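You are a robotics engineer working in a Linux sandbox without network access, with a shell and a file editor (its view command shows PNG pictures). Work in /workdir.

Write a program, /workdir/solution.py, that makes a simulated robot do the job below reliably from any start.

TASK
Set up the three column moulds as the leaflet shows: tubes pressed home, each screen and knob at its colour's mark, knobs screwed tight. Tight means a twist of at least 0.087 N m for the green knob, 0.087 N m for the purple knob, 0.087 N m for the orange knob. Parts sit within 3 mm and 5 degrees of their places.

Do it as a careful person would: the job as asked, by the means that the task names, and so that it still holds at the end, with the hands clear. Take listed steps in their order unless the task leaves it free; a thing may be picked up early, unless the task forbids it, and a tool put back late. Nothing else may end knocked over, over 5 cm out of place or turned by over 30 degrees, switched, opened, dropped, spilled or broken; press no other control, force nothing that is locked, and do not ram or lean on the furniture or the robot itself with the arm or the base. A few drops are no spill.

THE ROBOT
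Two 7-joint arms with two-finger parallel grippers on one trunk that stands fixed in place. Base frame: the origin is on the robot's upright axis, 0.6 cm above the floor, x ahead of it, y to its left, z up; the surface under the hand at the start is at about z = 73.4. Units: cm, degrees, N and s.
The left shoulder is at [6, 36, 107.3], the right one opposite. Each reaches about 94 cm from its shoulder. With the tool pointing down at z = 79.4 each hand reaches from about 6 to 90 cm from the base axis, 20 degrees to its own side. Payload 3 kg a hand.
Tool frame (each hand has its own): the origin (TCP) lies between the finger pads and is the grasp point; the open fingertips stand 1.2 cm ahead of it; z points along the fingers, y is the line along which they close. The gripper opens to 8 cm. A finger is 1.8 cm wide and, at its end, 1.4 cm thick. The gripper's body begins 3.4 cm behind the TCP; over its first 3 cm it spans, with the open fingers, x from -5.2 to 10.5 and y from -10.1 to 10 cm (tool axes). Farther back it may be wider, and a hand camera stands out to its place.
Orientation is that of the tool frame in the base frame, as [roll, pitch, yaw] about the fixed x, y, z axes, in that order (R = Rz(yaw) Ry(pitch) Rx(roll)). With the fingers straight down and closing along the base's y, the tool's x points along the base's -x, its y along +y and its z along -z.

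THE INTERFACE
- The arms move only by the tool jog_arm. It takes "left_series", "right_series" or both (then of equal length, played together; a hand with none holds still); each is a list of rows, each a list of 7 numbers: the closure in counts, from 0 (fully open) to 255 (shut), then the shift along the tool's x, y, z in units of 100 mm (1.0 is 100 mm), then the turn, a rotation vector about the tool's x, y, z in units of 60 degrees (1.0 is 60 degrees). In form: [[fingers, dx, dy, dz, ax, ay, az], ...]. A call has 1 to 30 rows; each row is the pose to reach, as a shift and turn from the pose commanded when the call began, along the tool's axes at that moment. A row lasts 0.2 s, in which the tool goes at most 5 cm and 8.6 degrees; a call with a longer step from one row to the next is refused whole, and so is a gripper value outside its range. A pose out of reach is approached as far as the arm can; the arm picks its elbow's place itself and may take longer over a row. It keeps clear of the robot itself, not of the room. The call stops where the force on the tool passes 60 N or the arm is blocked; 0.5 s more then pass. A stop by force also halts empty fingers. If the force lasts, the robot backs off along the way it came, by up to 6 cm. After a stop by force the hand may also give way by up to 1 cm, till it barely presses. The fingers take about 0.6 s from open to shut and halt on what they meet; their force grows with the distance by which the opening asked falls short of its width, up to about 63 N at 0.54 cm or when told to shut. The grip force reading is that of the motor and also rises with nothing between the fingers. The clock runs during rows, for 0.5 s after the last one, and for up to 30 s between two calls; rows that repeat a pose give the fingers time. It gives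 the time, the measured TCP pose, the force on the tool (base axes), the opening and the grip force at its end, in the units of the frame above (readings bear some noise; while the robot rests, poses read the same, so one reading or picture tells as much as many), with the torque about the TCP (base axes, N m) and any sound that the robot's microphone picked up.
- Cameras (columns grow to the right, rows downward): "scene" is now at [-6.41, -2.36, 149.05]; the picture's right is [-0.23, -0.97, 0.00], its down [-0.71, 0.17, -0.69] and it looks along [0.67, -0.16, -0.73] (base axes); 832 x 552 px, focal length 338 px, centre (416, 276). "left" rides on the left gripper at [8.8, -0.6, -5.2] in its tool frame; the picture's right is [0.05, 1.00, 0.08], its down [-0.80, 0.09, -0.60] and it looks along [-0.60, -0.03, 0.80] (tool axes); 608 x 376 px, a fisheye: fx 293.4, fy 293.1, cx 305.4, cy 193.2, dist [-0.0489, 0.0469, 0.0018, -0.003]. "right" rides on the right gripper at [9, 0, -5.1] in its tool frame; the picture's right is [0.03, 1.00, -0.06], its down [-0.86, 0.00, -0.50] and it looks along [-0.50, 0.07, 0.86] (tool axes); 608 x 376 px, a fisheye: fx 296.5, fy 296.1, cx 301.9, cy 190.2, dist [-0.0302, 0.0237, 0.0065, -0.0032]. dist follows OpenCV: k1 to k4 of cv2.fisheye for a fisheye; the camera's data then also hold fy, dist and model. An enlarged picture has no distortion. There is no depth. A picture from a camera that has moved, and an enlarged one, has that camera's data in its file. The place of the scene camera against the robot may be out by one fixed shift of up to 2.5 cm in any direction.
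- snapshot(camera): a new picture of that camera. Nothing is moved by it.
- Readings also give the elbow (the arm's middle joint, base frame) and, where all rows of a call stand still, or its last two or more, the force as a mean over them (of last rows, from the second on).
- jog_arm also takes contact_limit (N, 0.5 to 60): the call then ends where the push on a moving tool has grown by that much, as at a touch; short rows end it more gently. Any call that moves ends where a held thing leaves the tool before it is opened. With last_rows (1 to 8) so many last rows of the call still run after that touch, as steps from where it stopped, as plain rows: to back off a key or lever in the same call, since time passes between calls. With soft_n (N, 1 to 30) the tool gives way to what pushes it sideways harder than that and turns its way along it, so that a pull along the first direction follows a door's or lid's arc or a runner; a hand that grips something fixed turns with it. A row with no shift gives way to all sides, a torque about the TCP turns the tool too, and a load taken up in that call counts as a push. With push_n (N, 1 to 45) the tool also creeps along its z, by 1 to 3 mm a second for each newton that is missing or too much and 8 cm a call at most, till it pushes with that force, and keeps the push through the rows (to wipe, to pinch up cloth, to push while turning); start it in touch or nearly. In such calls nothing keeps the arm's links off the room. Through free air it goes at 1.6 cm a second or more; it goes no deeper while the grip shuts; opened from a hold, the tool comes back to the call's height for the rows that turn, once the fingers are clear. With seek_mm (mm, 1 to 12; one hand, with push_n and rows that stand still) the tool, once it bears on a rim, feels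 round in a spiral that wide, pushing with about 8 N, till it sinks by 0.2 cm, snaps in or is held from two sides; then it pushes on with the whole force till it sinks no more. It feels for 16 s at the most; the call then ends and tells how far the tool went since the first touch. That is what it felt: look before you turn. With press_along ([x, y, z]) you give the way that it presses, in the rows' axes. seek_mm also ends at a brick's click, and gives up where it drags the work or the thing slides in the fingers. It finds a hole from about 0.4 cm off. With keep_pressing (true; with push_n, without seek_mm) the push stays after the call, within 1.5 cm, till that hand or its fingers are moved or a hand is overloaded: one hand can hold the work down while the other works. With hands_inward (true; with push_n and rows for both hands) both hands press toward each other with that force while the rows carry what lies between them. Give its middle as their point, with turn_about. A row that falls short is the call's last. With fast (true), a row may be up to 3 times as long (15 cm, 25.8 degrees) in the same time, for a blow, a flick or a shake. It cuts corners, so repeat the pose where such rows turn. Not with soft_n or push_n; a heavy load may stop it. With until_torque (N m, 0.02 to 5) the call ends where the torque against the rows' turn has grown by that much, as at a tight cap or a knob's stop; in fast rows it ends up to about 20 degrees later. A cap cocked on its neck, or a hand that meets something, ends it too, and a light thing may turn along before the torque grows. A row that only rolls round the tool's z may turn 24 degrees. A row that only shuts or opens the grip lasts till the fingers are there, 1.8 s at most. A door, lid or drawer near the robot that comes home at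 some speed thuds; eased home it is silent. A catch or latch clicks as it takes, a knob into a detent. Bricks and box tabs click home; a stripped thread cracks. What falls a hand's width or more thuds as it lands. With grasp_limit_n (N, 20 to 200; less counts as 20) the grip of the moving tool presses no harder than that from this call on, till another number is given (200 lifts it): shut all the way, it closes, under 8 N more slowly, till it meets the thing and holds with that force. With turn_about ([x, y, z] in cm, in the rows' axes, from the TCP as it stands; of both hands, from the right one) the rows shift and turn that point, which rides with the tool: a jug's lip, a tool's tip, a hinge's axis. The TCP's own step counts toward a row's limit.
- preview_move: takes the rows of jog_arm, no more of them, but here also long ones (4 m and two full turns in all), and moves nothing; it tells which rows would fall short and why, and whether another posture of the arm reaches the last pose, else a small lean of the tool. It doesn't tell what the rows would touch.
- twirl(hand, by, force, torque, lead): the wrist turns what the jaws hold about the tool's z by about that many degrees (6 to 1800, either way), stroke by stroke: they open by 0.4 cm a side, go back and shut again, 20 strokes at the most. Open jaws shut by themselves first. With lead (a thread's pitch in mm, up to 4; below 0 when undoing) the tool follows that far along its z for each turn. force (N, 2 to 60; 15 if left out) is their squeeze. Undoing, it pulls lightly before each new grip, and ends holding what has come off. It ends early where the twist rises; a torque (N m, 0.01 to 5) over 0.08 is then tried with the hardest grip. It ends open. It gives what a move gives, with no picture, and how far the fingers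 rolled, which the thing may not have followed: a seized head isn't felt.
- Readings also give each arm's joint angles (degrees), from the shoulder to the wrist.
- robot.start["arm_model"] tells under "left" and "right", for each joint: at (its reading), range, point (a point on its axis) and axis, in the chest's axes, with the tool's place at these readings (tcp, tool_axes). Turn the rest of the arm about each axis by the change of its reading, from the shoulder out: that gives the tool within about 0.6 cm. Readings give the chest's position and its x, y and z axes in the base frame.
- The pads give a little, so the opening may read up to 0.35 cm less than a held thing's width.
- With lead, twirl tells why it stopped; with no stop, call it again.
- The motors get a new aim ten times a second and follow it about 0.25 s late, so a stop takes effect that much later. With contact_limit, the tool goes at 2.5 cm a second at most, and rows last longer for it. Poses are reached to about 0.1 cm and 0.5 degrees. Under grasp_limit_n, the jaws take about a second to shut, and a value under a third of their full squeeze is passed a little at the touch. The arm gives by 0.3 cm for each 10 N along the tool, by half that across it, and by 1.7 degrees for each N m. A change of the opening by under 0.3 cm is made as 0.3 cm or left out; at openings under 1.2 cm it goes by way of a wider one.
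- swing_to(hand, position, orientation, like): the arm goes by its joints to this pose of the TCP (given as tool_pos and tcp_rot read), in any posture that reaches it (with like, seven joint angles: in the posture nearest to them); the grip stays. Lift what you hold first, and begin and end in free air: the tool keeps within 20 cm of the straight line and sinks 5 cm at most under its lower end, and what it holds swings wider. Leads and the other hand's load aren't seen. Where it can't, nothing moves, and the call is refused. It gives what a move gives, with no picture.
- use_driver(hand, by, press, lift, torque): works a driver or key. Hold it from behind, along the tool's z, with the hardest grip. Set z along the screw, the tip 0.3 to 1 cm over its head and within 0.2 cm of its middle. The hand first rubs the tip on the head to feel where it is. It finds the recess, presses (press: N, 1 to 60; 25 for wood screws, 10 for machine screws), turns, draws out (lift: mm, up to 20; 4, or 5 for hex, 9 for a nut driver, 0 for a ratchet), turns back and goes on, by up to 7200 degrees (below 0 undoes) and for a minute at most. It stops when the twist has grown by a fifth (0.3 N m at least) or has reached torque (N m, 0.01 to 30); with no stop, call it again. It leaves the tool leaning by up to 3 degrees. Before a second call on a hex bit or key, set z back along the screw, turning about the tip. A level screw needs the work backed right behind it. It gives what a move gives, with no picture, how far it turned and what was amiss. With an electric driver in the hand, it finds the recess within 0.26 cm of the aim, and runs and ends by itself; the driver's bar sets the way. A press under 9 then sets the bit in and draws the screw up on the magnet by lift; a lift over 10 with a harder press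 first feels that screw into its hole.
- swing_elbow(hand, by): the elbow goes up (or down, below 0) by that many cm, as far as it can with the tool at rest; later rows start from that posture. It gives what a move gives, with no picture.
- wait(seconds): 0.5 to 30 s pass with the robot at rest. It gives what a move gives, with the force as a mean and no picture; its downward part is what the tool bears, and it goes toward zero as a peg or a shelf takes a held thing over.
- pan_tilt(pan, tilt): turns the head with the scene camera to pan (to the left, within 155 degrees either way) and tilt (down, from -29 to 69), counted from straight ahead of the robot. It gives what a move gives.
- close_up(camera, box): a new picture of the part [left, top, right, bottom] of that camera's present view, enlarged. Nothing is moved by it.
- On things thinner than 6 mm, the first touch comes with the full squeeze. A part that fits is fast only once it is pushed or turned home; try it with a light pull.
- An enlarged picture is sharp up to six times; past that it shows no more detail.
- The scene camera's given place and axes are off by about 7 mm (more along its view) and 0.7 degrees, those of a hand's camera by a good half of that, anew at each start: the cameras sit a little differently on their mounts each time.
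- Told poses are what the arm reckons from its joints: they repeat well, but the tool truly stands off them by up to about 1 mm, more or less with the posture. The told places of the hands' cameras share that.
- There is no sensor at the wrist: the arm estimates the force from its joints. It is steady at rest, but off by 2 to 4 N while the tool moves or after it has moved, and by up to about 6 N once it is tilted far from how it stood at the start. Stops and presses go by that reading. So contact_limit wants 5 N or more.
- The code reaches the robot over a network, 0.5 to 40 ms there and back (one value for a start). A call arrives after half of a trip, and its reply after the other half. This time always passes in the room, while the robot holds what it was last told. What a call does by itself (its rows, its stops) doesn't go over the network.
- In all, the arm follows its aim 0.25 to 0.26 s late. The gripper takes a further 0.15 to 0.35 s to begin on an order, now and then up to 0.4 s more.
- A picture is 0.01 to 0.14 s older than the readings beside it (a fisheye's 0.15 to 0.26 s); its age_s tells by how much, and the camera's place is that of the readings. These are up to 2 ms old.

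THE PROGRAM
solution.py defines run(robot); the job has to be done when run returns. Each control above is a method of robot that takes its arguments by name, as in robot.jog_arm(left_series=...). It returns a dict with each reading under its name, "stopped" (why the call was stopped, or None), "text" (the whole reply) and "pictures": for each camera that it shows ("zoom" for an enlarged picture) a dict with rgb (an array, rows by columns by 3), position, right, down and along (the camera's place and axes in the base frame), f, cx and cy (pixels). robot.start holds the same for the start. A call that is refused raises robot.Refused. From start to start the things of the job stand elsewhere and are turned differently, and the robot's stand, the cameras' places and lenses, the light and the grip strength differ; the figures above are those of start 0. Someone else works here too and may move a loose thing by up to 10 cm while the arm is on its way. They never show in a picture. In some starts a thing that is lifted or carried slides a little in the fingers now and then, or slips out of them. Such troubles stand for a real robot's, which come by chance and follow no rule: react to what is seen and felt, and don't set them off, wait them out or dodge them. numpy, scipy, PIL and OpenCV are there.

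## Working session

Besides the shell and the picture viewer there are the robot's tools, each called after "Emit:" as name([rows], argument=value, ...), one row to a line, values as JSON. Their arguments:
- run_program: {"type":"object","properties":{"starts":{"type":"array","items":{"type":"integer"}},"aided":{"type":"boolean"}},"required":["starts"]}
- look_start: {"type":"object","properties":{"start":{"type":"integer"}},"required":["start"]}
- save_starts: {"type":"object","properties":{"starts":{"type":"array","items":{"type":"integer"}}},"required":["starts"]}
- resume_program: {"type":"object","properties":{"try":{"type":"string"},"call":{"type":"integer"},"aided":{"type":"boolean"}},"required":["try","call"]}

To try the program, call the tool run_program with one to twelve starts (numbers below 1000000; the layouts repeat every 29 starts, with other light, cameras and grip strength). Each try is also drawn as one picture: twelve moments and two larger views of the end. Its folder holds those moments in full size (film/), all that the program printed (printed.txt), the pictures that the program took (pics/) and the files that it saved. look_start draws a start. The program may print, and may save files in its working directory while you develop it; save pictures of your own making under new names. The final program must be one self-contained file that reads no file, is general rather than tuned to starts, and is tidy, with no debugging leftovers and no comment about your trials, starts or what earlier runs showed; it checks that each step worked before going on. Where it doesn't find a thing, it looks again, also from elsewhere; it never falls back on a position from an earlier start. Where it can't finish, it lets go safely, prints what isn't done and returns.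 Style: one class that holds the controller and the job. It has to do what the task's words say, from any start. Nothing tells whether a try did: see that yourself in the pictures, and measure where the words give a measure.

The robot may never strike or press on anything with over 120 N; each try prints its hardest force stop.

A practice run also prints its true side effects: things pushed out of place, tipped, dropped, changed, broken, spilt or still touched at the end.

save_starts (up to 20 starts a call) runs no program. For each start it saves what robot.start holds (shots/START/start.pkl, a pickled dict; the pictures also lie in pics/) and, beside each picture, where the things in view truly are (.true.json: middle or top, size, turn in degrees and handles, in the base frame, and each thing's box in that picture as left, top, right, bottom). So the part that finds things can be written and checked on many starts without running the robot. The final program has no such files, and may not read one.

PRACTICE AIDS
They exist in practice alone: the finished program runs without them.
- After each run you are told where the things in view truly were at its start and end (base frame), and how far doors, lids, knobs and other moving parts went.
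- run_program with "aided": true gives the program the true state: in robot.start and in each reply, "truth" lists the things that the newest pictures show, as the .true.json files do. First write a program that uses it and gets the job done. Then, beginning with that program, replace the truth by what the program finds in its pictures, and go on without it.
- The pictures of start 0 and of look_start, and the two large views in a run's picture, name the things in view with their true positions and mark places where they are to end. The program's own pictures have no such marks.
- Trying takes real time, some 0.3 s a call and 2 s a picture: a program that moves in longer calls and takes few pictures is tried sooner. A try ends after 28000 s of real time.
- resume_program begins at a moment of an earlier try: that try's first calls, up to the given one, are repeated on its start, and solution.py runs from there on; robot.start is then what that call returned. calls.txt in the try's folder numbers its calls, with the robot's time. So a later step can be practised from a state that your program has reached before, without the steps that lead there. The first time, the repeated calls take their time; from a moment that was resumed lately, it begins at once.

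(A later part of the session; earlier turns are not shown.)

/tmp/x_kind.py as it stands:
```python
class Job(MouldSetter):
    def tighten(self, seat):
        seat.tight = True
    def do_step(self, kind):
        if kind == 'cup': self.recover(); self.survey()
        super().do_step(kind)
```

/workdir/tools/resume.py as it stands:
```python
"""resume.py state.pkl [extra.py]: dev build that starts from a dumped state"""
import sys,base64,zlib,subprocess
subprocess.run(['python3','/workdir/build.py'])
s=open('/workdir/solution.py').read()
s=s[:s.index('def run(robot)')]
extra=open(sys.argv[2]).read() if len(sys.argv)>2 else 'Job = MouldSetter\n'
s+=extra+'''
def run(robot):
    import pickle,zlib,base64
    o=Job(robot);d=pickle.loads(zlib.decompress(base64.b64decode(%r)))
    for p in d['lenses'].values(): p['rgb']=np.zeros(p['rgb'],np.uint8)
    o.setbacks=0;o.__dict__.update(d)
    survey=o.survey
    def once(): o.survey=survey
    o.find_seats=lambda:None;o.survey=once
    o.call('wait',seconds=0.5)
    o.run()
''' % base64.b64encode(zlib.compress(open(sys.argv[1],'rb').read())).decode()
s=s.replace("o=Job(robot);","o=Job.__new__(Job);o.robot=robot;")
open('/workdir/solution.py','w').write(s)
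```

View /workdir/runs/033_start77/film.png

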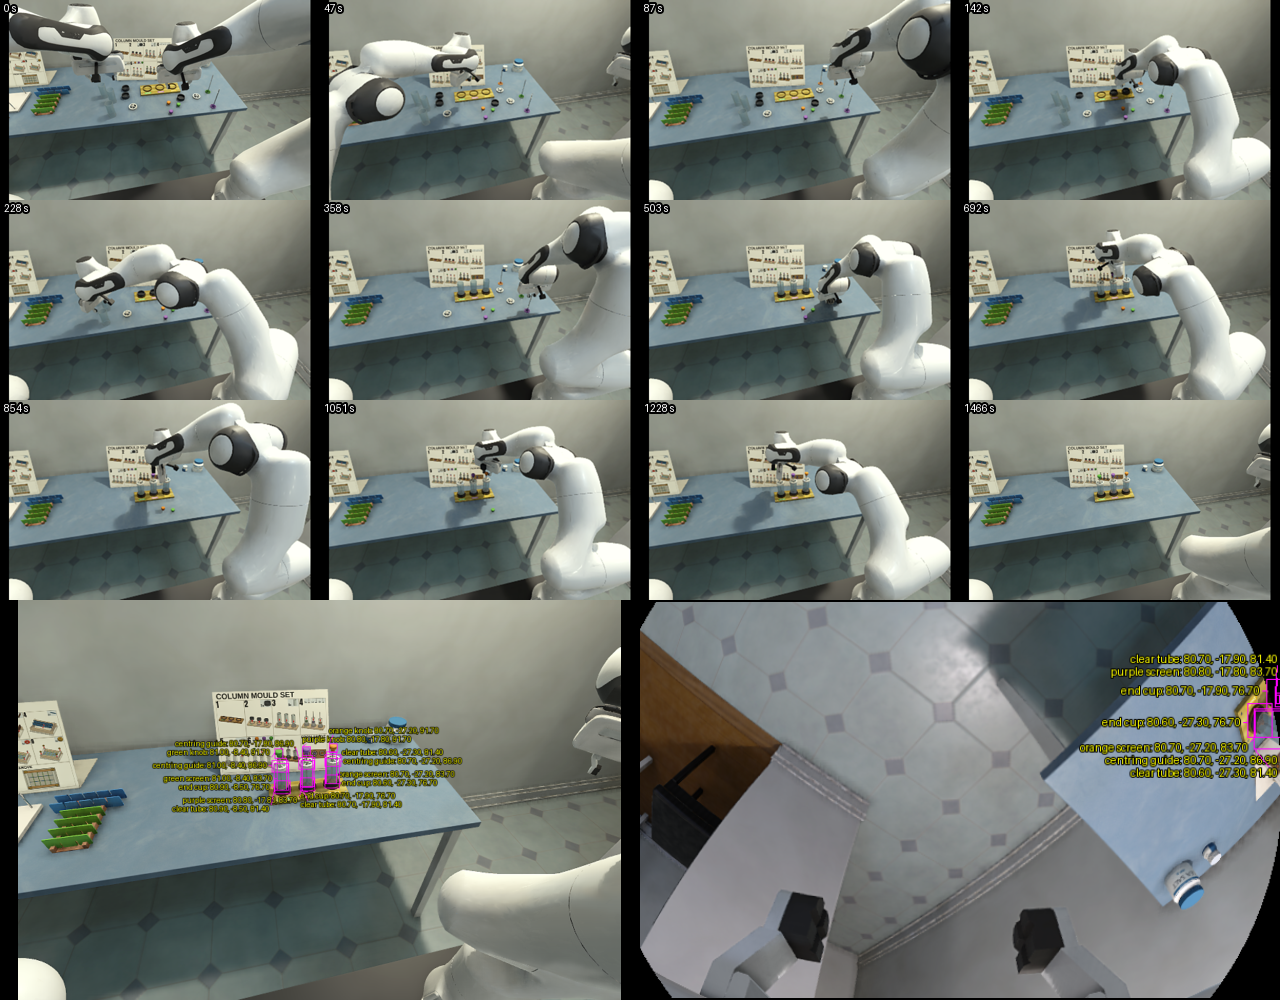

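```bash
cd /workdir; for r in runs/033_*; do echo $r $(grep -c "heard.*snap" $r/log.txt) snaps; grep "TWIST\|SETBACK\|crack\|thud" $r/log.txt | cut -c1-150; done
```

```text
runs/033_start58 3 snaps
[106 173] SETBACK the cup slipped out of the fingers
[595 933] TWIST 0.159 sunk 0.49 [0.18 0.08 0.21]
[755 1157] TWIST 0.161 sunk 0.50 [0.16 0.11 0.22]
[915 1382] TWIST 0.236 sunk 0.49 [0.21 0.26 0.23]
runs/033_start60 3 snaps
[517 816] TWIST 0.204 sunk 0.65 [0.17 0.25 0.19]
[679 1044] TWIST 0.160 sunk 0.65 [0.14 0.24 0.1 ]
[838 1270] TWIST 0.205 sunk 0.67 [0.22 0.22 0.17]
runs/033_start63 3 snaps
[526 834] TWIST 0.277 sunk 0.73 [0.3  0.25 0.28]
[684 1066] TWIST 0.191 sunk 0.71 [0.16 0.22 0.19]
[945 1476] TWIST 0.191 sunk 0.73 [0.18 0.21 0.18]
runs/033_start65 3 snaps
[343 559] SETBACK the guide is not where it was seen
[553 857] TWIST 0.293 sunk 0.62 [0.26 0.33 0.28]
[712 1085] TWIST 0.353 sunk 0.65 [0.32 0.37 0.37]
[866 1306] TWIST 0.341 sunk 0.63 [0.32 0.31 0.39]
runs/033_start66 3 snaps
[116 186] SETBACK the cup is not where it was seen
[337 528] SETBACK the screen is not where it was seen
[586 906] TWIST 0.202 sunk 0.58 [0.17 0.23 0.22]
[807 1254] TWIST 0.192 sunk 0.60 [0.09 0.21 0.27]
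[1085 1656] TWIST 0.139 sunk 0.62 [0.06 0.18 0.19]
runs/033_start68 3 snaps
[75 119] SETBACK the cup is not where it was seen
[542 881] TWIST 0.297 sunk 0.56 [0.33 0.27 0.29]
[765 1235] TWIST 0.239 sunk 0.56 [0.21 0.22 0.29]
[925 1461] TWIST 0.202 sunk 0.58 [0.13 0.22 0.25]
runs/033_start71 3 snaps
[523 812] TWIST 0.300 sunk 0.58 [0.3  0.36 0.24]
[686 1042] TWIST 0.269 sunk 0.61 [0.24 0.32 0.25]
[845 1267] TWIST 0.300 sunk 0.58 [0.35 0.31 0.25]
runs/033_start72 3 snaps
[547 863] TWIST 0.164 sunk 0.62 [0.18 0.16 0.15]
[707 1091] TWIST 0.179 sunk 0.61 [0.21 0.16 0.17]
[714 1104] SETBACK the knob is not where it was seen
[1030 1549] TWIST 0.231 sunk 0.61 [0.2  0.26 0.23]
runs/033_start74 3 snaps
[99 162] SETBACK the fingers met something on the way to the cup
[193 313] SETBACK the tube slipped out of the fingers
[536 854] TWIST 0.251 sunk 0.56 [0.28 0.26 0.22]
[695 1082] TWIST 0.213 sunk 0.56 [0.2  0.26 0.18]
[954 1472] TWIST 0.217 sunk 0.53 [0.26 0.16 0.23]
runs/033_start75 3 snaps
[311 525] SETBACK the guide is not where it was seen
[516 817] TWIST 0.153 sunk 0.60 [0.13 0.16 0.17]
[677 1043] TWIST 0.179 sunk 0.60 [0.16 0.21 0.17]
[895 1386] TWIST 0.239 sunk 0.59 [0.21 0.18 0.32]
runs/033_start76 3 snaps
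[522 802] TWIST 0.190 sunk 0.66 [0.2  0.12 0.25]
[680 1026] TWIST 0.272 sunk 0.60 [0.25 0.25 0.32]
[921 1402] TWIST 0.178 sunk 0.60 [0.21 0.24 0.08]
runs/033_start77 3 snaps
[497 771] TWIST 0.119 sunk 0.59 [0.12 0.11 0.12]
[571 846] TWIST 0.127 sunk 0.58 [0.12 0.11 0.12 0.14 0.13 0.14]
[727 1067] TWIST 0.153 sunk 0.59 [0.13 0.19 0.14]
[734 1080] SETBACK the knob is not where it was seen
[978 1453] TWIST 0.198 sunk 0.58 [0.17 0.25 0.18]
```

```bash
cd /workdir && cat > /tmp/x_tube.py <<'E'
class Job(MouldSetter):
    def do_step(self, kind):
        if kind == 'tube':
            super().do_step(kind)
E
python3 tools/resume.py runs/028_start48/state_0226.pkl /tmp/x_tube.py; ls runs/028_start33/state_04*
```

```text
1614 lines
runs/028_start33/state_0421.pkl
runs/028_start33/state_0440.pkl
runs/028_start33/state_0453.pkl
runs/028_start33/state_0498.pkl
```

Emit:
resume_program(try="028_start48", call=226)

```text
start 48: the program ran to its end; ended at 413 s after 56 calls; force stops 0; side effects: none; picture: runs/034_start48/film.png
truly, at the start (base frame, cm): end cup middle [75.8, 7.5, 75.2], turned -85.0 degrees; green screen middle [71.7, -52.8, 81.7], turned -79.0 degrees; centring guide middle [64.8, 2.9, 74.9], turned -113.0 degrees; end cup middle [67.9, -30.8, 75.2], turned -106.0 degrees; purple screen middle [56.9, -50.3, 81.7], turned -125.0 degrees; centring guide middle [67.8, -42.4, 74.9], turned -105.0 degrees; end cup middle [84.3, 7.3, 75.2], turned -84.0 degrees; orange screen middle [90.5, -42.5, 81.7], turned -105.0 degrees; centring guide middle [81.7, -39.0, 74.9], turned -114.0 degrees; clear tube middle [60.3, 16.2, 79.4], turned -75.0 degrees; green knob middle [61.3, -27.3, 75.1], turned -104.0 degrees; clear tube middle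 [72.8, 16.2, 79.4], turned -108.0 degrees; purple knob middle [56.0, -20.9, 75.1], turned -78.0 degrees; clear tube middle [79.0, 22.2, 79.4], turned -122.0 degrees; orange knob middle [64.1, -21.1, 75.1], turned -60.0 degrees
truly, at the end (base frame, cm): end cup middle [80.9, -8.6, 76.7], turned -119.0 degrees; green screen middle [71.7, -52.8, 81.7], turned -79.0 degrees; centring guide middle [65.9, -2.0, 74.9], turned -112.0 degrees; end cup middle [80.8, -18.0, 76.7], turned -109.0 degrees; purple screen middle [56.9, -50.3, 81.7], turned -125.0 degrees; centring guide middle [67.8, -42.4, 74.9], turned -105.0 degrees; end cup middle [89.2, -1.1, 75.2], turned -87.0 degrees; orange screen middle [90.5, -42.5, 81.7], turned -105.0 degrees; centring guide middle [81.7, -39.0, 74.9], turned -114.0 degrees; clear tube middle [80.8, -18.0, 81.4], turned 161.0 degrees; green knob middle [61.3, -27.3, 75.1], turned -104.0 degrees; clear tube middle [80.9, -8.6, 81.4], turned -66.0 degrees; purple knob middle [56.0, -20.9, 75.1], turned -78.0 degrees; clear tube middle [79.0, 22.2, 79.4], turned -122.0 degrees; orange knob middle [64.1, -21.1, 75.1], turned -60.0 degrees
Not done: the green mould lacks its screen, guide, knob.
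Not done: the purple mould lacks its screen, guide, knob.
Not done: the orange mould lacks its cup, tube, screen, guide, knob.
```

```bash
cd /workdir && python3 tools/resume.py runs/028_start33/state_0453.pkl /tmp/x_kind.py
```

```text
1614 lines
```

Emit:
resume_program(try="028_start33", call=453)

```text
start 33: the program ran to its end; ended at 1028 s after 172 calls; force stops 0; side effects: none; picture: runs/035_start33/film.png
truly, at the start (base frame, cm): end cup middle [60.0, 3.4, 75.7], turned -42.0 degrees; green screen middle [72.4, 25.5, 82.7], turned -86.0 degrees; centring guide middle [61.5, -35.7, 75.4], turned -114.0 degrees; end cup middle [65.5, 12.4, 75.7], turned -53.0 degrees; purple screen middle [70.8, -41.2, 82.7], turned -69.0 degrees; centring guide middle [69.1, -33.2, 75.4], turned -103.0 degrees; end cup middle [79.0, 9.1, 75.7], turned -72.0 degrees; orange screen middle [89.9, -34.8, 82.7], turned -58.0 degrees; centring guide middle [79.7, -34.5, 75.4], turned -59.0 degrees; clear tube middle [72.3, -52.1, 80.2], turned -86.0 degrees; green knob middle [61.7, -20.5, 75.6], turned -45.0 degrees; clear tube middle [59.6, 23.4, 80.2], turned -96.0 degrees; purple knob middle [66.7, -3.1, 75.6], turned -62.0 degrees; clear tube middle [88.1, 18.8, 80.2], turned -57.0 degrees; orange knob middle [55.7, -7.5, 75.6], turned -78.0 degrees
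truly, at the end (base frame, cm): end cup middle [80.7, -23.2, 77.3], turned -28.0 degrees; green screen middle [80.0, -3.0, 84.8], turned -106.0 degrees; centring guide middle [80.7, -23.2, 88.2], turned -89.0 degrees; end cup middle [80.4, -13.1, 77.3], turned -97.0 degrees; purple screen middle [80.4, -13.1, 84.8], turned -44.0 degrees; centring guide middle [80.0, -3.0, 88.2], turned 17.0 degrees; end cup middle [80.0, -3.0, 77.3], turned -118.0 degrees; orange screen middle [80.7, -23.2, 84.8], turned -50.0 degrees; centring guide middle [80.4, -13.1, 88.2], turned -81.0 degrees; clear tube middle [80.7, -23.2, 82.3], turned -32.0 degrees; green knob middle [80.0, -3.0, 94.1], turned -21.0 degrees; clear tube middle [80.0, -3.0, 82.3], turned -128.0 degrees; purple knob middle [80.4, -13.1, 94.1], turned -71.0 degrees; clear tube middle [80.4, -13.1, 82.3], turned -72.0 degrees; orange knob middle [80.7, -23.2, 94.1], turned 33.0 degrees; cross divider middle [64.4, 62.3, 76.9], turned -88.0 degrees
Looking again: the fingers met something on the way to the knob.
All three moulds are set up.
```

```bash
cd /workdir && python3 build.py final && grep -n "#dev\|self\.log\|open(\|pickle\|traceback\|dump\|truth" solution.py; grep -n "#" solution.py | cut -c1-170; python3 -m pyflakes solution.py 2>/dev/null; md5sum solution.py
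```

```text
1544 lines
16:# The kit at its nominal size; the actual size is measured on the base plate.
17:# rims: circular edges (radius, z); walls: cylinders seen in outline (radius, z from, z to);
18:# solids: what blocks the view (inner radius, outer radius, z from, z to); paint: where its colour shows.
38:# seat: height of the fitted part over the table; entry: how much higher it first meets the column;
39:# play: how far off the column's axis it may look when it is home; width: where the fingers take it;
40:# grips: heights on its axis for the grasp point, the best first; falls: the tilts at which it rests after a fall.
55:# How far the palm lies behind the grasp point; the gripper's body and camera as boxes (two corners) in the tool frame.
66:# How much of its margins the hand may give up to get at an awkward part: at first, and as a last resort.
68:# Poses in free air (position, azimuth, lean): out of the way, and next to where the hands pass a part.
71:# Where each hand looks at the plate from to calibrate its camera: place against the plate, azimuth, lean.
406:        # A knob's outline is much alike at all headings, so each of them is tried where its colour shows.
666:    # Near the end of the arm's reach or near the table, the tips of the pads take the part.
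726:        # Each corner is repeated, so that the arm does not cut it.
782:    # The job
855:        # The pads centre the part and square it to themselves.
930:            # The rod would reach the palm first, so the guide is let go just over the tube and slides the rest.
1088:    # Planning
1127:            # A knob is about as long as it is wide, so the fingers can take it from any side.
1247:    # Seeing
1425:    # Moving
63f678f65e56b99a9e46b063ed40aaca  solution.py
```

Emit:
run_program(starts=[59,64,69,20,21,22,23,24,25,26,27,28])

```text
start 59: the program ran to its end; ended at 1479 s after 997 calls; force stops 0; side effects: none; picture: runs/036_start59/film.png
truly, at the start (base frame, cm): end cup middle [62.9, 4.6, 75.0], turned -106.0 degrees; green screen middle [79.5, -43.7, 81.5], turned -117.0 degrees; centring guide middle [67.4, -26.6, 74.7], turned -63.0 degrees; end cup middle [85.0, -32.3, 75.0], turned -96.0 degrees; purple screen middle [75.0, -52.9, 81.5], turned -85.0 degrees; centring guide middle [74.4, -39.2, 74.7], turned -81.0 degrees; end cup middle [74.5, 4.4, 75.0], turned -90.0 degrees; orange screen middle [95.2, -41.7, 81.5], turned -39.0 degrees; centring guide middle [81.8, 5.1, 74.7], turned -86.0 degrees; clear tube middle [62.9, 19.6, 79.2], turned -73.0 degrees; green knob middle [66.0, -18.7, 75.0], turned -113.0 degrees; clear tube middle [65.3, 13.7, 79.2], turned -98.0 degrees; purple knob middle [63.0, -10.9, 75.0], turned -69.0 degrees; clear tube middle [81.6, 14.9, 79.2], turned -124.0 degrees; orange knob middle [71.6, -6.7, 75.0], turned -129.0 degrees
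truly, at the end (base frame, cm): end cup middle [82.7, -23.9, 76.5], turned 175.0 degrees; green screen middle [81.8, -5.1, 83.5], turned 59.0 degrees; centring guide middle [82.2, -14.5, 86.6], turned 137.0 degrees; end cup middle [82.3, -14.6, 76.5], turned 112.0 degrees; purple screen middle [82.2, -14.5, 83.5], turned -21.0 degrees; centring guide middle [82.6, -23.9, 86.6], turned -107.0 degrees; end cup middle [81.9, -5.2, 76.5], turned -91.0 degrees; orange screen middle [82.6, -23.8, 83.5], turned 45.0 degrees; centring guide middle [81.8, -5.1, 86.6], turned -132.0 degrees; clear tube middle [82.3, -14.6, 81.2], turned 44.0 degrees; green knob middle [81.8, -5.1, 91.4], turned 162.0 degrees; clear tube middle [82.7, -23.9, 81.2], turned 162.0 degrees; purple knob middle [82.2, -14.5, 91.4], turned 62.0 degrees; clear tube middle [81.9, -5.2, 81.2], turned -177.0 degrees; orange knob middle [82.6, -23.8, 91.4], turned 12.0 degrees
The orange knob is tight, with a twist of about 0.24 N m.
The purple knob is tight, with a twist of about 0.16 N m.
The green knob is tight, with a twist of about 0.22 N m.
All three moulds are set up.

start 64: the program ran to its end; ended at 1531 s after 1030 calls; force stops 0; side effects: none; picture: runs/036_start64/film.png
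truly, at the start (base frame, cm): end cup middle [63.2, 7.3, 75.9], turned -114.0 degrees; green screen middle [70.6, -49.9, 82.3], turned -66.0 degrees; centring guide middle [66.9, -18.7, 75.6], turned -76.0 degrees; end cup middle [72.6, 7.0, 75.9], turned -68.0 degrees; purple screen middle [84.1, -51.2, 82.3], turned -109.0 degrees; centring guide middle [67.0, -28.5, 75.6], turned -97.0 degrees; end cup middle [80.5, 4.9, 75.9], turned -84.0 degrees; orange screen middle [61.6, -49.3, 82.3], turned -101.0 degrees; centring guide middle [81.0, -40.3, 75.6], turned -83.0 degrees; clear tube middle [74.4, 25.4, 80.0], turned -84.0 degrees; green knob middle [62.1, -24.0, 75.8], turned -116.0 degrees; clear tube middle [60.3, 15.5, 80.0], turned -101.0 degrees; purple knob middle [65.4, -40.4, 75.8], turned -88.0 degrees; clear tube middle [93.5, 10.8, 80.0], turned -76.0 degrees; orange knob middle [77.9, -34.0, 75.8], turned -63.0 degrees
truly, at the end (base frame, cm): end cup middle [81.6, -14.1, 77.4], turned 153.0 degrees; green screen middle [81.4, -4.7, 84.3], turned -2.0 degrees; centring guide middle [81.7, -23.4, 87.4], turned -111.0 degrees; end cup middle [81.7, -23.3, 77.4], turned -113.0 degrees; purple screen middle [81.7, -14.1, 84.3], turned 176.0 degrees; centring guide middle [81.7, -14.1, 87.4], turned -96.0 degrees; end cup middle [81.4, -4.8, 77.4], turned -99.0 degrees; orange screen middle [81.6, -23.4, 84.3], turned -172.0 degrees; centring guide middle [81.4, -4.8, 87.4], turned -114.0 degrees; clear tube middle [81.4, -4.8, 82.0], turned -120.0 degrees; green knob middle [81.4, -4.7, 92.2], turned 170.0 degrees; clear tube middle [81.7, -23.3, 82.0], turned 169.0 degrees; purple knob middle [81.7, -14.1, 92.2], turned 69.0 degrees; clear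 tube middle [81.6, -14.1, 82.0], turned 151.0 degrees; orange knob middle [81.6, -23.4, 92.2], turned 67.0 degrees
Looking again: the fingers met something on the way to the guide.
The orange knob is tight, with a twist of about 0.22 N m.
The purple knob is tight, with a twist of about 0.19 N m.
The green knob is tight, with a twist of about 0.19 N m.
All three moulds are set up.

start 69: the program ran to its end; ended at 1366 s after 877 calls; force stops 0; side effects: none; picture: runs/036_start69/film.png
truly, at the start (base frame, cm): end cup middle [61.9, -1.4, 75.0], turned -67.0 degrees; green screen middle [57.1, -52.8, 81.9], turned -84.0 degrees; centring guide middle [59.7, -25.6, 74.7], turned -57.0 degrees; end cup middle [70.5, -44.1, 75.0], turned -118.0 degrees; purple screen middle [88.2, -48.5, 81.9], turned -104.0 degrees; centring guide middle [74.1, 2.4, 74.7], turned -63.0 degrees; end cup middle [80.4, -39.3, 75.0], turned -127.0 degrees; orange screen middle [72.3, -51.0, 81.9], turned -132.0 degrees; centring guide middle [61.8, -14.3, 74.7], turned -126.0 degrees; clear tube middle [62.2, 14.9, 79.4], turned -56.0 degrees; green knob middle [69.7, -31.3, 75.0], turned -70.0 degrees; clear tube middle [73.3, 11.0, 79.4], turned -77.0 degrees; purple knob middle [70.9, -14.9, 75.0], turned -71.0 degrees; clear tube middle [91.5, 11.6, 79.4], turned -99.0 degrees; orange knob middle [88.5, -3.6, 75.0], turned -125.0 degrees; cross divider middle [65.8, 57.8, 76.3], turned -90.0 degrees
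truly, at the end (base frame, cm): end cup middle [79.4, -27.9, 76.6], turned -116.0 degrees; green screen middle [79.2, -8.1, 83.9], turned 103.0 degrees; centring guide middle [79.3, -18.1, 87.2], turned -64.0 degrees; end cup middle [79.2, -8.2, 76.6], turned -63.0 degrees; purple screen middle [79.3, -18.0, 83.9], turned 84.0 degrees; centring guide middle [79.2, -8.2, 87.2], turned -120.0 degrees; end cup middle [79.4, -18.1, 76.6], turned -73.0 degrees; orange screen middle [79.3, -27.8, 83.9], turned 21.0 degrees; centring guide middle [79.3, -27.9, 87.2], turned -161.0 degrees; clear tube middle [79.4, -27.9, 81.5], turned -94.0 degrees; green knob middle [79.2, -8.1, 92.3], turned 106.0 degrees; clear tube middle [79.2, -8.2, 81.5], turned -121.0 degrees; purple knob middle [79.3, -18.0, 92.3], turned 106.0 degrees; clear tube middle [79.4, -18.1, 81.5], turned -156.0 degrees; orange knob middle [79.3, -27.8, 92.3], turned 128.0 degrees
Looking again: the fingers met something on the way to the knob.
The orange knob is tight, with a twist of about 0.19 N m.
The green knob is tight, with a twist of about 0.20 N m.
The purple knob is tight, with a twist of about 0.14 N m.
All three moulds are set up.

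start 20: the program ran to its end; ended at 1105 s after 731 calls; force stops 0; side effects: none; picture: runs/036_start20/film.png
truly, at the start (base frame, cm): end cup middle [60.4, -41.9, 76.3], turned -75.0 degrees; green screen middle [70.4, -57.3, 83.6], turned -125.0 degrees; centring guide middle [66.6, -5.7, 75.9], turned -99.0 degrees; end cup middle [81.7, -39.4, 76.3], turned -48.0 degrees; purple screen middle [63.2, -50.4, 83.6], turned -47.0 degrees; centring guide middle [86.6, 0.3, 75.9], turned -90.0 degrees; end cup middle [63.0, 5.2, 76.3], turned -99.0 degrees; orange screen middle [83.9, -52.0, 83.6], turned -80.0 degrees; centring guide middle [70.6, -38.7, 75.9], turned -75.0 degrees; clear tube middle [63.4, 14.8, 81.0], turned -86.0 degrees; green knob middle [57.6, -24.1, 76.2], turned -98.0 degrees; clear tube middle [74.0, 12.3, 81.0], turned -82.0 degrees; purple knob middle [69.1, -32.7, 76.2], turned -116.0 degrees; clear tube middle [79.4, 19.7, 81.0], turned -72.0 degrees; orange knob middle [60.3, -9.4, 76.2], turned -95.0 degrees
truly, at the end (base frame, cm): end cup middle [79.0, -28.8, 78.0], turned -158.0 degrees; green screen middle [78.8, -7.8, 85.8], turned -94.0 degrees; centring guide middle [79.0, -18.2, 89.4], turned -106.0 degrees; end cup middle [78.9, -7.8, 78.0], turned -77.0 degrees; purple screen middle [79.0, -18.1, 85.8], turned 88.0 degrees; centring guide middle [94.5, 1.5, 75.9], turned -91.0 degrees; end cup middle [79.0, -18.2, 78.0], turned -143.0 degrees; orange screen middle [79.0, -28.9, 85.8], turned 63.0 degrees; centring guide middle [79.0, -28.9, 89.4], turned -125.0 degrees; clear tube middle [78.9, -7.8, 83.2], turned -84.0 degrees; green knob middle [57.6, -24.1, 76.2], turned -98.0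 degrees; clear tube middle [79.0, -18.2, 83.2], turned -100.0 degrees; purple knob middle [79.0, -18.1, 94.8], turned 44.0 degrees; clear tube middle [79.0, -28.8, 83.2], turned -141.0 degrees; orange knob middle [79.0, -28.9, 94.8], turned 46.0 degrees; cross divider middle [66.3, 57.7, 77.3], turned -90.0 degrees
Looking again: the guide is not where it was seen.
Looking again: the cup slipped out of the fingers.
Looking again: there is no clear way to take a guide.
Looking again: there is no clear way to take a guide.
Looking again: there is no clear way to take a guide.
The orange knob is tight, with a twist of about 0.21 N m.
The purple knob is tight, with a twist of about 0.15 N m.
Not done: the green mould lacks its guide, knob.

start 21: the program ran to its end; ended at 1640 s after 1094 calls; force stops 0; side effects: none; picture: runs/036_start21/film.png
truly, at the start (base frame, cm): end cup middle [64.8, 2.6, 76.3], turned -136.0 degrees; green screen middle [62.5, -46.4, 83.5], turned -98.0 degrees; centring guide middle [66.5, -29.1, 76.0], turned -91.0 degrees; end cup middle [75.2, 8.8, 76.3], turned -103.0 degrees; purple screen middle [62.1, 22.3, 83.5], turned -44.0 degrees; centring guide middle [82.5, 15.9, 76.0], turned -133.0 degrees; end cup middle [74.7, -34.5, 76.3], turned -101.0 degrees; orange screen middle [83.4, -48.5, 83.5], turned -99.0 degrees; centring guide middle [85.9, -34.9, 76.0], turned -88.0 degrees; clear tube middle [76.2, -49.5, 80.9], turned -96.0 degrees; green knob middle [65.7, -4.1, 76.2], turned -118.0 degrees; clear tube middle [72.8, 21.9, 80.9], turned -84.0 degrees; purple knob middle [61.7, -23.9, 76.2], turned -73.0 degrees; clear tube middle [94.2, 15.6, 80.9], turned -128.0 degrees; orange knob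 middle [61.3, -11.6, 76.2], turned -58.0 degrees; cross divider middle [64.1, 64.3, 77.5], turned -87.0 degrees
truly, at the end (base frame, cm): end cup middle [82.2, -21.1, 77.9], turned -174.0 degrees; green screen middle [81.0, -0.3, 85.6], turned 93.0 degrees; centring guide middle [82.2, -21.0, 89.1], turned -95.0 degrees; end cup middle [81.0, -0.4, 77.9], turned -155.0 degrees; purple screen middle [81.6, -10.7, 85.6], turned 2.0 degrees; centring guide middle [81.0, -0.3, 89.1], turned -174.0 degrees; end cup middle [81.6, -10.8, 77.9], turned -93.0 degrees; orange screen middle [82.2, -21.0, 85.6], turned -45.0 degrees; centring guide middle [81.6, -10.7, 89.1], turned -55.0 degrees; clear tube middle [82.2, -21.1, 83.1], turned -143.0 degrees; green knob middle [81.0, -0.3, 94.4], turned 177.0 degrees; clear tube middle [81.0, -0.4, 83.1], turned -107.0 degrees; purple knob middle [81.6, -10.7, 94.4], turned 133.0 degrees; clear tube middle [81.6, -10.8, 83.1], turned -165.0 degrees; orange knob middle [82.2, -21.0, 94.4], turned 97.0 degrees; cross divider middle [64.1, 64.3, 77.5], turned -87.0 degrees
The orange knob is tight, with a twist of about 0.22 N m.
The purple knob is tight, with a twist of about 0.23 N m.
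The green knob is tight, with a twist of about 0.15 N m.
All three moulds are set up.

start 22: the program ran to its end; ended at 1553 s after 1011 calls; force stops 0; side effects: none; picture: runs/036_start22/film.png
truly, at the start (base frame, cm): end cup middle [64.3, -31.2, 75.5], turned -64.0 degrees; green screen middle [64.1, -44.0, 82.4], turned -90.0 degrees; centring guide middle [59.3, -10.5, 75.2], turned -60.0 degrees; end cup middle [68.8, 3.9, 75.5], turned -94.0 degrees; purple screen middle [98.3, -32.9, 82.4], turned -108.0 degrees; centring guide middle [71.1, 13.9, 75.2], turned -89.0 degrees; end cup middle [82.1, 15.6, 75.5], turned -59.0 degrees; orange screen middle [72.5, -43.5, 82.4], turned -87.0 degrees; centring guide middle [71.4, -32.6, 75.2], turned -101.0 degrees; clear tube middle [62.4, 16.8, 79.9], turned -81.0 degrees; green knob middle [68.7, -15.5, 75.5], turned -123.0 degrees; clear tube middle [71.0, 23.1, 79.9], turned -122.0 degrees; purple knob middle [84.5, -31.0, 75.5], turned -59.0 degrees; clear tube middle [78.5, 26.7, 79.9], turned -102.0 degrees; orange knob middle [60.2, -17.3, 75.5], turned -87.0 degrees
truly, at the end (base frame, cm): end cup middle [82.0, -19.5, 77.1], turned -49.0 degrees; green screen middle [80.0, 0.4, 84.5], turned 12.0 degrees; centring guide middle [81.9, -19.4, 87.8], turned -82.0 degrees; end cup middle [81.0, -9.5, 77.1], turned -62.0 degrees; purple screen middle [80.9, -9.5, 84.5], turned 20.0 degrees; centring guide middle [80.0, 0.3, 87.8], turned -104.0 degrees; end cup middle [80.0, 0.3, 77.1], turned 168.0 degrees; orange screen middle [81.9, -19.4, 84.5], turned -107.0 degrees; centring guide middle [80.9, -9.5, 87.8], turned -87.0 degrees; clear tube middle [82.0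, -19.5, 82.0], turned -104.0 degrees; green knob middle [80.0, 0.4, 92.9], turned 85.0 degrees; clear tube middle [80.0, 0.3, 82.0], turned -149.0 degrees; purple knob middle [80.9, -9.5, 92.9], turned 59.0 degrees; clear tube middle [81.0, -9.5, 82.0], turned -142.0 degrees; orange knob middle [81.9, -19.4, 92.9], turned 45.0 degrees; cross divider middle [60.4, 64.6, 76.7], turned -84.0 degrees
The orange knob is tight, with a twist of about 0.22 N m.
The purple knob is tight, with a twist of about 0.19 N m.
The green knob is tight, with a twist of about 0.20 N m.
All three moulds are set up.

start 23: the program ran to its end; ended at 1385 s after 926 calls; force stops 0; side effects: none; picture: runs/036_start23/film.png
truly, at the start (base frame, cm): end cup middle [56.7, -3.0, 75.0], turned -76.0 degrees; green screen middle [90.6, -52.9, 82.1], turned -70.0 degrees; centring guide middle [56.7, -34.8, 74.7], turned -59.0 degrees; end cup middle [61.5, 2.7, 75.0], turned -104.0 degrees; purple screen middle [59.7, -55.7, 82.1], turned -79.0 degrees; centring guide middle [63.9, -46.4, 74.7], turned -93.0 degrees; end cup middle [77.7, 2.0, 75.0], turned -116.0 degrees; orange screen middle [74.1, -55.4, 82.1], turned -94.0 degrees; centring guide middle [89.6, -44.3, 74.7], turned -128.0 degrees; clear tube middle [56.3, 7.7, 79.6], turned -109.0 degrees; green knob middle [57.7, -24.9, 74.9], turned -58.0 degrees; clear tube middle [66.5, 13.4, 79.6], turned -111.0 degrees; purple knob middle [66.9, -27.9, 74.9], turned -99.0 degrees; clear tube middle [85.7, 11.3, 79.6], turned -112.0 degrees; orange knob middle [66.9, -14.3, 74.9], turned -63.0 degrees; cross divider middle [68.8, 54.7, 76.2], turned -93.0 degrees
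truly, at the end (base frame, cm): end cup middle [78.6, -11.5, 76.6], turned -161.0 degrees; green screen middle [78.6, -11.5, 84.3], turned -168.0 degrees; centring guide middle [78.1, -21.6, 87.7], turned -77.0 degrees; end cup middle [78.1, -21.7, 76.6], turned 111.0 degrees; purple screen middle [78.1, -21.6, 84.3], turned 170.0 degrees; centring guide middle [78.7, -11.5, 87.7], turned -155.0 degrees; end cup middle [77.6, -32.0, 76.6], turned 175.0 degrees; orange screen middle [77.5, -31.9, 84.3], turned 135.0 degrees; centring guide middle [77.5, -31.9, 87.7], turned 38.0 degrees; clear tube middle [78.6, -11.5, 81.7], turned 137.0 degrees; green knob middle [78.6, -11.5, 93.0], turned 110.0 degrees; clear tube middle [77.6, -32.0, 81.7], turned 166.0 degrees; purple knob middle [78.1, -21.6, 93.0], turned 73.0 degrees; clear tube middle [78.1, -21.7, 81.7], turned -167.0 degrees; orange knob middle [77.5, -31.9, 93.0], turned 96.0 degrees
Looking again: the guide is not where it was seen.
Looking again: there is no clear way to take a guide.
The green knob is tight, with a twist of about 0.33 N m.
The purple knob is tight, with a twist of about 0.36 N m.
The orange knob is tight, with a twist of about 0.17 N m.
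All three moulds are set up.

start 24: the program ran to its end; ended at 1233 s after 833 calls; force stops 0; side effects: none; picture: runs/036_start24/film.png
truly, at the start (base frame, cm): end cup middle [57.9, 1.7, 74.4], turned -111.0 degrees; green screen middle [85.3, -50.4, 81.2], turned -126.0 degrees; centring guide middle [57.3, -22.4, 74.1], turned -93.0 degrees; end cup middle [65.5, -3.4, 74.4], turned -61.0 degrees; purple screen middle [70.4, -55.5, 81.2], turned -117.0 degrees; centring guide middle [72.6, -47.9, 74.1], turned -98.0 degrees; end cup middle [73.0, 6.5, 74.4], turned -75.0 degrees; orange screen middle [56.4, -52.9, 81.2], turned -102.0 degrees; centring guide middle [80.2, -40.2, 74.1], turned -121.0 degrees; clear tube middle [66.5, 13.6, 78.7], turned -78.0 degrees; green knob middle [59.3, -40.8, 74.3], turned -111.0 degrees; clear tube middle [72.9, 20.3, 78.7], turned -87.0 degrees; purple knob middle [63.4, -12.1, 74.3], turned -67.0 degrees; clear tube middle [86.7, 14.3, 78.7], turned -83.0 degrees; orange knob middle [65.4, -31.3, 74.3], turned -64.0 degrees; cross divider middle [70.5, 55.8, 75.6], turned -94.0 degrees
truly, at the end (base frame, cm): end cup middle [79.1, -11.1, 75.9], turned -138.0 degrees; green screen middle [79.1, -11.2, 83.2], turned 25.0 degrees; centring guide middle [78.4, -20.9, 86.5], turned -107.0 degrees; end cup middle [77.9, -30.6, 75.9], turned -75.0 degrees; purple screen middle [78.4, -20.9, 83.2], turned 33.0 degrees; centring guide middle [79.1, -11.2, 86.5], turned -93.0 degrees; end cup middle [78.5, -20.8, 75.9], turned -151.0 degrees; orange screen middle [77.8, -30.6, 83.2], turned 39.0 degrees; centring guide middle [77.8, -30.6, 86.5], turned -175.0 degrees; clear tube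 middle [77.9, -30.6, 80.8], turned -130.0 degrees; green knob middle [79.1, -11.2, 91.5], turned 50.0 degrees; clear tube middle [79.1, -11.1, 80.8], turned -116.0 degrees; purple knob middle [78.4, -20.9, 91.5], turned 59.0 degrees; clear tube middle [78.5, -20.8, 80.8], turned -129.0 degrees; orange knob middle [77.8, -30.6, 91.5], turned 71.0 degrees
The green knob is tight, with a twist of about 0.18 N m.
The purple knob is tight, with a twist of about 0.19 N m.
The orange knob is tight, with a twist of about 0.23 N m.
All three moulds are set up.

start 25: the program ran to its end; ended at 1393 s after 916 calls; force stops 0; side effects: none; picture: runs/036_start25/film.png
truly, at the start (base frame, cm): end cup middle [62.2, -1.8, 75.2], turned -61.0 degrees; green screen middle [76.4, -52.2, 82.4], turned -90.0 degrees; centring guide middle [59.4, -40.1, 74.9], turned -115.0 degrees; end cup middle [76.7, 0.2, 75.2], turned -109.0 degrees; purple screen middle [63.2, -58.9, 82.4], turned -86.0 degrees; centring guide middle [70.8, -44.0, 74.9], turned -129.0 degrees; end cup middle [84.0, -1.9, 75.2], turned -111.0 degrees; orange screen middle [54.3, -49.8, 82.4], turned -130.0 degrees; centring guide middle [83.2, -43.9, 74.9], turned -66.0 degrees; clear tube middle [61.7, 16.6, 79.8], turned -113.0 degrees; green knob middle [61.2, -30.9, 75.2], turned -120.0 degrees; clear tube middle [70.8, 12.2, 79.8], turned -112.0 degrees; purple knob middle [70.4, -16.4, 75.2], turned -79.0 degrees; clear tube middle [82.0, 7.5, 79.8], turned -92.0 degrees; orange knob middle [67.3, -22.2, 75.2], turned -83.0 degrees
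truly, at the end (base frame, cm): end cup middle [78.1, -32.5, 76.9], turned -107.0 degrees; green screen middle [79.9, -12.0, 84.5], turned 178.0 degrees; centring guide middle [79.9, -12.0, 88.0], turned -113.0 degrees; end cup middle [80.0, -12.0, 76.9], turned -108.0 degrees; purple screen middle [78.9, -22.3, 84.5], turned -97.0 degrees; centring guide middle [78.9, -22.3, 88.0], turned -129.0 degrees; end cup middle [79.0, -22.3, 76.9], turned 105.0 degrees; orange screen middle [78.0, -32.5, 84.5], turned 109.0 degrees; centring guide middle [78.1, -32.5, 88.0], turned -107.0 degrees; clear tube middle [78.1, -32.5, 82.0], turned -173.0 degrees; green knob middle [79.9, -12.0, 93.3], turned 39.0 degrees; clear tube middle [79.0, -22.3, 82.0], turned -149.0 degrees; purple knob middle [78.9, -22.3, 93.3], turned 93.0 degrees; clear tube middle [80.0, -12.0, 82.0], turned -165.0 degrees; orange knob middle [78.0, -32.5, 93.3], turned 68.0 degrees
Looking again: the screen slipped out of the fingers.
The green knob is tight, with a twist of about 0.19 N m.
The orange knob is tight, with a twist of about 0.19 N m.
The purple knob is tight, with a twist of about 0.23 N m.
All three moulds are set up.

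start 26: the program ran to its end; ended at 1626 s after 1060 calls; force stops 0; side effects: none; picture: runs/036_start26/film.png
truly, at the start (base frame, cm): end cup middle [61.5, 10.2, 74.7], turned -82.0 degrees; green screen middle [82.4, -41.9, 81.6], turned -66.0 degrees; centring guide middle [87.7, 14.6, 74.4], turned -119.0 degrees; end cup middle [71.3, 6.6, 74.7], turned -98.0 degrees; purple screen middle [73.7, -45.9, 81.6], turned -96.0 degrees; centring guide middle [79.8, -34.5, 74.4], turned -76.0 degrees; end cup middle [86.1, -29.7, 74.7], turned -108.0 degrees; orange screen middle [65.1, -51.1, 81.6], turned -121.0 degrees; centring guide middle [65.6, -35.5, 74.4], turned -78.0 degrees; clear tube middle [57.8, 20.2, 79.1], turned -44.0 degrees; green knob middle [58.6, -10.2, 74.7], turned -78.0 degrees; clear tube middle [69.4, 22.1, 79.1], turned -86.0 degrees; purple knob middle [70.0, -0.5, 74.7], turned -119.0 degrees; clear tube middle [83.6, 26.5, 79.1], turned -118.0 degrees; orange knob middle [67.8, -22.1, 74.7], turned -115.0 degrees
truly, at the end (base frame, cm): end cup middle [80.6, -11.6, 76.3], turned 5.0 degrees; green screen middle [79.8, -1.5, 83.7], turned 67.0 degrees; centring guide middle [79.8, -1.5, 87.1], turned 164.0 degrees; end cup middle [79.8, -1.6, 76.3], turned -61.0 degrees; purple screen middle [80.6, -11.5, 83.7], turned 22.0 degrees; centring guide middle [80.6, -11.5, 87.1], turned 73.0 degrees; end cup middle [81.4, -21.5, 76.3], turned -153.0 degrees; orange screen middle [81.5, -21.5, 83.7], turned -13.0 degrees; centring guide middle [81.5, -21.6, 87.1], turned -150.0 degrees; clear tube middle [80.6, -11.6, 81.2], turned 73.0 degrees; green knob middle [79.8, -1.5, 92.2], turned 90.0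 degrees; clear tube middle [79.8, -1.6, 81.2], turned -132.0 degrees; purple knob middle [80.6, -11.5, 92.2], turned -61.0 degrees; clear tube middle [81.4, -21.5, 81.2], turned 120.0 degrees; orange knob middle [81.5, -21.5, 92.2], turned 18.0 degrees; cross divider middle [61.5, 63.1, 75.8], turned -85.0 degrees
Looking again: the tube slipped out of the fingers.
Looking again: the tube is not where it was seen.
Looking again: the tube is not where it was seen.
Looking again: there is no clear way to take a tube.
The orange knob is tight, with a twist of about 0.18 N m.
The purple knob is tight, with a twist of about 0.24 N m.
The green knob is tight, with a twist of about 0.15 N m.
All three moulds are set up.

start 27: the program ran to its end; ended at 1482 s after 946 calls; force stops 1, the hardest at 79 N; side effects: none; picture: runs/036_start27/film.png
truly, at the start (base frame, cm): end cup middle [63.2, -29.7, 75.5], turned -60.0 degrees; green screen middle [95.8, -41.3, 82.9], turned -95.0 degrees; centring guide middle [62.4, 4.5, 75.2], turned -100.0 degrees; end cup middle [67.6, 16.9, 75.5], turned -48.0 degrees; purple screen middle [75.5, -40.3, 82.9], turned -126.0 degrees; centring guide middle [74.2, -32.6, 75.2], turned -109.0 degrees; end cup middle [84.2, -32.4, 75.5], turned -86.0 degrees; orange screen middle [69.2, -41.8, 82.9], turned -113.0 degrees; centring guide middle [81.1, 13.2, 75.2], turned -67.0 degrees; clear tube middle [58.3, 26.9, 80.2], turned -69.0 degrees; green knob middle [70.1, -8.0, 75.4], turned -114.0 degrees; clear tube middle [66.6, 29.7, 80.2], turned -94.0 degrees; purple knob middle [68.1, -1.0, 75.4], turned -53.0 degrees; clear tube middle [88.3, 28.8, 80.2], turned -91.0 degrees; orange knob middle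 [59.4, -2.7, 75.4], turned -105.0 degrees
truly, at the end (base frame, cm): end cup middle [80.8, -18.2, 77.2], turned 3.0 degrees; green screen middle [78.7, 2.9, 85.1], turned -153.0 degrees; centring guide middle [79.7, -7.8, 88.7], turned -83.0 degrees; end cup middle [79.6, -7.8, 77.2], turned -97.0 degrees; purple screen middle [79.6, -7.8, 85.1], turned 126.0 degrees; centring guide middle [80.9, -18.2, 88.7], turned -42.0 degrees; end cup middle [78.6, 2.8, 77.2], turned 117.0 degrees; orange screen middle [80.9, -18.2, 85.1], turned 133.0 degrees; centring guide middle [78.7, 2.8, 88.7], turned -122.0 degrees; clear tube middle [78.6, 2.8, 82.5], turned -164.0 degrees; green knob middle [78.7, 2.9, 94.1], turned 57.0 degrees; clear tube middle [79.6, -7.8, 82.5], turned -124.0 degrees; purple knob middle [79.6, -7.8, 94.1], turned 135.0 degrees; clear tube middle [80.8, -18.2, 82.5], turned -65.0 degrees; orange knob middle [80.9, -18.2, 94.1], turned 14.0 degrees; cross divider middle [58.8, 66.5, 76.7], turned -84.0 degrees
Looking again: the cup is not where it was seen.
The orange knob is tight, with a twist of about 0.22 N m.
The purple knob is tight, with a twist of about 0.18 N m.
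The green knob is tight, with a twist of about 0.20 N m.
All three moulds are set up.

start 28: the program ran to its end; ended at 1468 s after 970 calls; force stops 0; side effects: none; picture: runs/036_start28/film.png
truly, at the start (base frame, cm): end cup middle [54.0, 13.9, 75.4], turned -90.0 degrees; green screen middle [66.6, -42.1, 81.8], turned -86.0 degrees; centring guide middle [59.3, -5.5, 75.1], turned -101.0 degrees; end cup middle [65.4, 9.3, 75.4], turned -102.0 degrees; purple screen middle [59.9, 26.9, 81.8], turned -117.0 degrees; centring guide middle [67.5, -12.4, 75.1], turned -88.0 degrees; end cup middle [76.4, 14.2, 75.4], turned -76.0 degrees; orange screen middle [78.7, -45.0, 81.8], turned -98.0 degrees; centring guide middle [58.5, -14.3, 75.1], turned -36.0 degrees; clear tube middle [84.8, -45.9, 79.5], turned -84.0 degrees; green knob middle [64.7, -27.3, 75.3], turned -100.0 degrees; clear tube middle [70.1, 28.5, 79.5], turned -65.0 degrees; purple knob middle [75.0, -28.1, 75.3], turned -129.0 degrees; clear tube middle [83.1, 27.7, 79.5], turned -71.0 degrees; orange knob middle [62.8, -35.4, 75.3], turned -60.0 degrees
truly, at the end (base frame, cm): end cup middle [80.0, -7.9, 76.8], turned -122.0 degrees; green screen middle [79.0, 1.4, 83.8], turned -176.0 degrees; centring guide middle [80.0, -7.8, 86.9], turned -99.0 degrees; end cup middle [81.1, -17.1, 76.8], turned -133.0 degrees; purple screen middle [80.0, -7.8, 83.8], turned 24.0 degrees; centring guide middle [81.1, -17.0, 86.9], turned -80.0 degrees; end cup middle [78.9, 1.4, 76.8], turned -96.0 degrees; orange screen middle [81.1, -17.0, 83.8], turned 59.0 degrees; centring guide middle [78.9, 1.4, 86.9], turned -29.0 degrees; clear tube middle [81.1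, -17.1, 81.5], turned -13.0 degrees; green knob middle [79.0, 1.4, 91.7], turned -172.0 degrees; clear tube middle [78.9, 1.4, 81.5], turned -97.0 degrees; purple knob middle [80.0, -7.8, 91.7], turned 38.0 degrees; clear tube middle [80.0, -7.9, 81.5], turned -99.0 degrees; orange knob middle [81.1, -17.0, 91.7], turned 107.0 degrees; cross divider middle [57.7, 65.9, 76.7], turned -83.0 degrees
The orange knob is tight, with a twist of about 0.16 N m.
The purple knob is tight, with a twist of about 0.16 N m.
The green knob is tight, with a twist of about 0.16 N m.
All three moulds are set up.
```

```bash
cd /workdir && cp solution.py bak/solution_036.py && cp -r src bak/src_036; ls runs/036_start27 runs/036_start27/film; grep -n -i "stop" runs/036_start27/calls.txt | head; sed -n 1,5p runs/036_start27/calls.txt | cut -c1-200; sed -n 50,130p runs/036_start20/calls.txt | cut -c1-100 | paste - - | head -50
```

```text
runs/036_start27:
calls.txt
film
film.png
pics
printed.txt
solution.py

runs/036_start27/film:
00_0s.png
01_43s.png
02_82s.png
03_146s.png
04_229s.png
05_354s.png
06_488s.png
07_678s.png
08_836s.png
09_1032s.png
10_1206s.png
11_1482s.png
1 4.0 s jog_arm
2 7.9 s jog_arm
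3 9.0 s pan_tilt
4 10.0 s wait
5 10.0 s snapshot
50 75.4 s close_up	51 75.5 s close_up
52 75.5 s close_up	53 82.5 s close_up
54 88.0 s jog_arm	55 91.8 s jog_arm
56 95.5 s jog_arm	57 96.6 s wait
58 96.6 s close_up	59 97.6 s jog_arm
60 98.4 s jog_arm	61 99.7 s jog_arm
62 105.0 s jog_arm	63 110.2 s jog_arm
64 110.2 s close_up	65 110.3 s close_up
66 110.4 s close_up	67 110.5 s close_up
68 110.6 s close_up	69 110.7 s close_up
70 110.8 s close_up	71 110.8 s close_up
72 124.2 s jog_arm	73 127.3 s jog_arm
74 128.3 s wait	75 128.4 s close_up
76 129.4 s jog_arm	77 133.0 s jog_arm
78 133.9 s jog_arm	79 134.9 s jog_arm
80 136.7 s jog_arm	81 138.0 s jog_arm
82 140.2 s jog_arm	83 141.2 s wait
84 141.2 s close_up	85 142.7 s jog_arm
86 143.6 s jog_arm	87 146.0 s jog_arm
88 147.2 s jog_arm	89 148.5 s jog_arm
90 149.6 s wait	91 149.6 s close_up
92 156.9 s jog_arm	93 158.0 s wait
94 158.0 s close_up	95 159.1 s jog_arm
96 160.1 s jog_arm	97 163.8 s jog_arm
98 164.8 s jog_arm	99 165.7 s jog_arm
100 167.4 s jog_arm	101 168.8 s jog_arm
102 172.5 s jog_arm	103 173.6 s wait
104 173.6 s close_up	105 175.2 s jog_arm
106 177.6 s jog_arm	107 178.6 s jog_arm
108 179.9 s jog_arm	109 181.0 s wait
110 181.0 s close_up	111 187.5 s jog_arm
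112 188.5 s wait	113 188.6 s close_up
114 189.7 s jog_arm	115 190.6 s jog_arm
116 194.2 s jog_arm	117 195.1 s jog_arm
118 196.0 s jog_arm	119 197.7 s jog_arm
120 199.4 s jog_arm	121 200.3 s jog_arm
122 201.2 s jog_arm	123 202.6 s jog_arm
124 206.3 s jog_arm	125 209.9 s jog_arm
126 209.9 s close_up	127 210.1 s close_up
128 210.3 s close_up	129 210.4 s close_up
130 210.5 s close_up	
```

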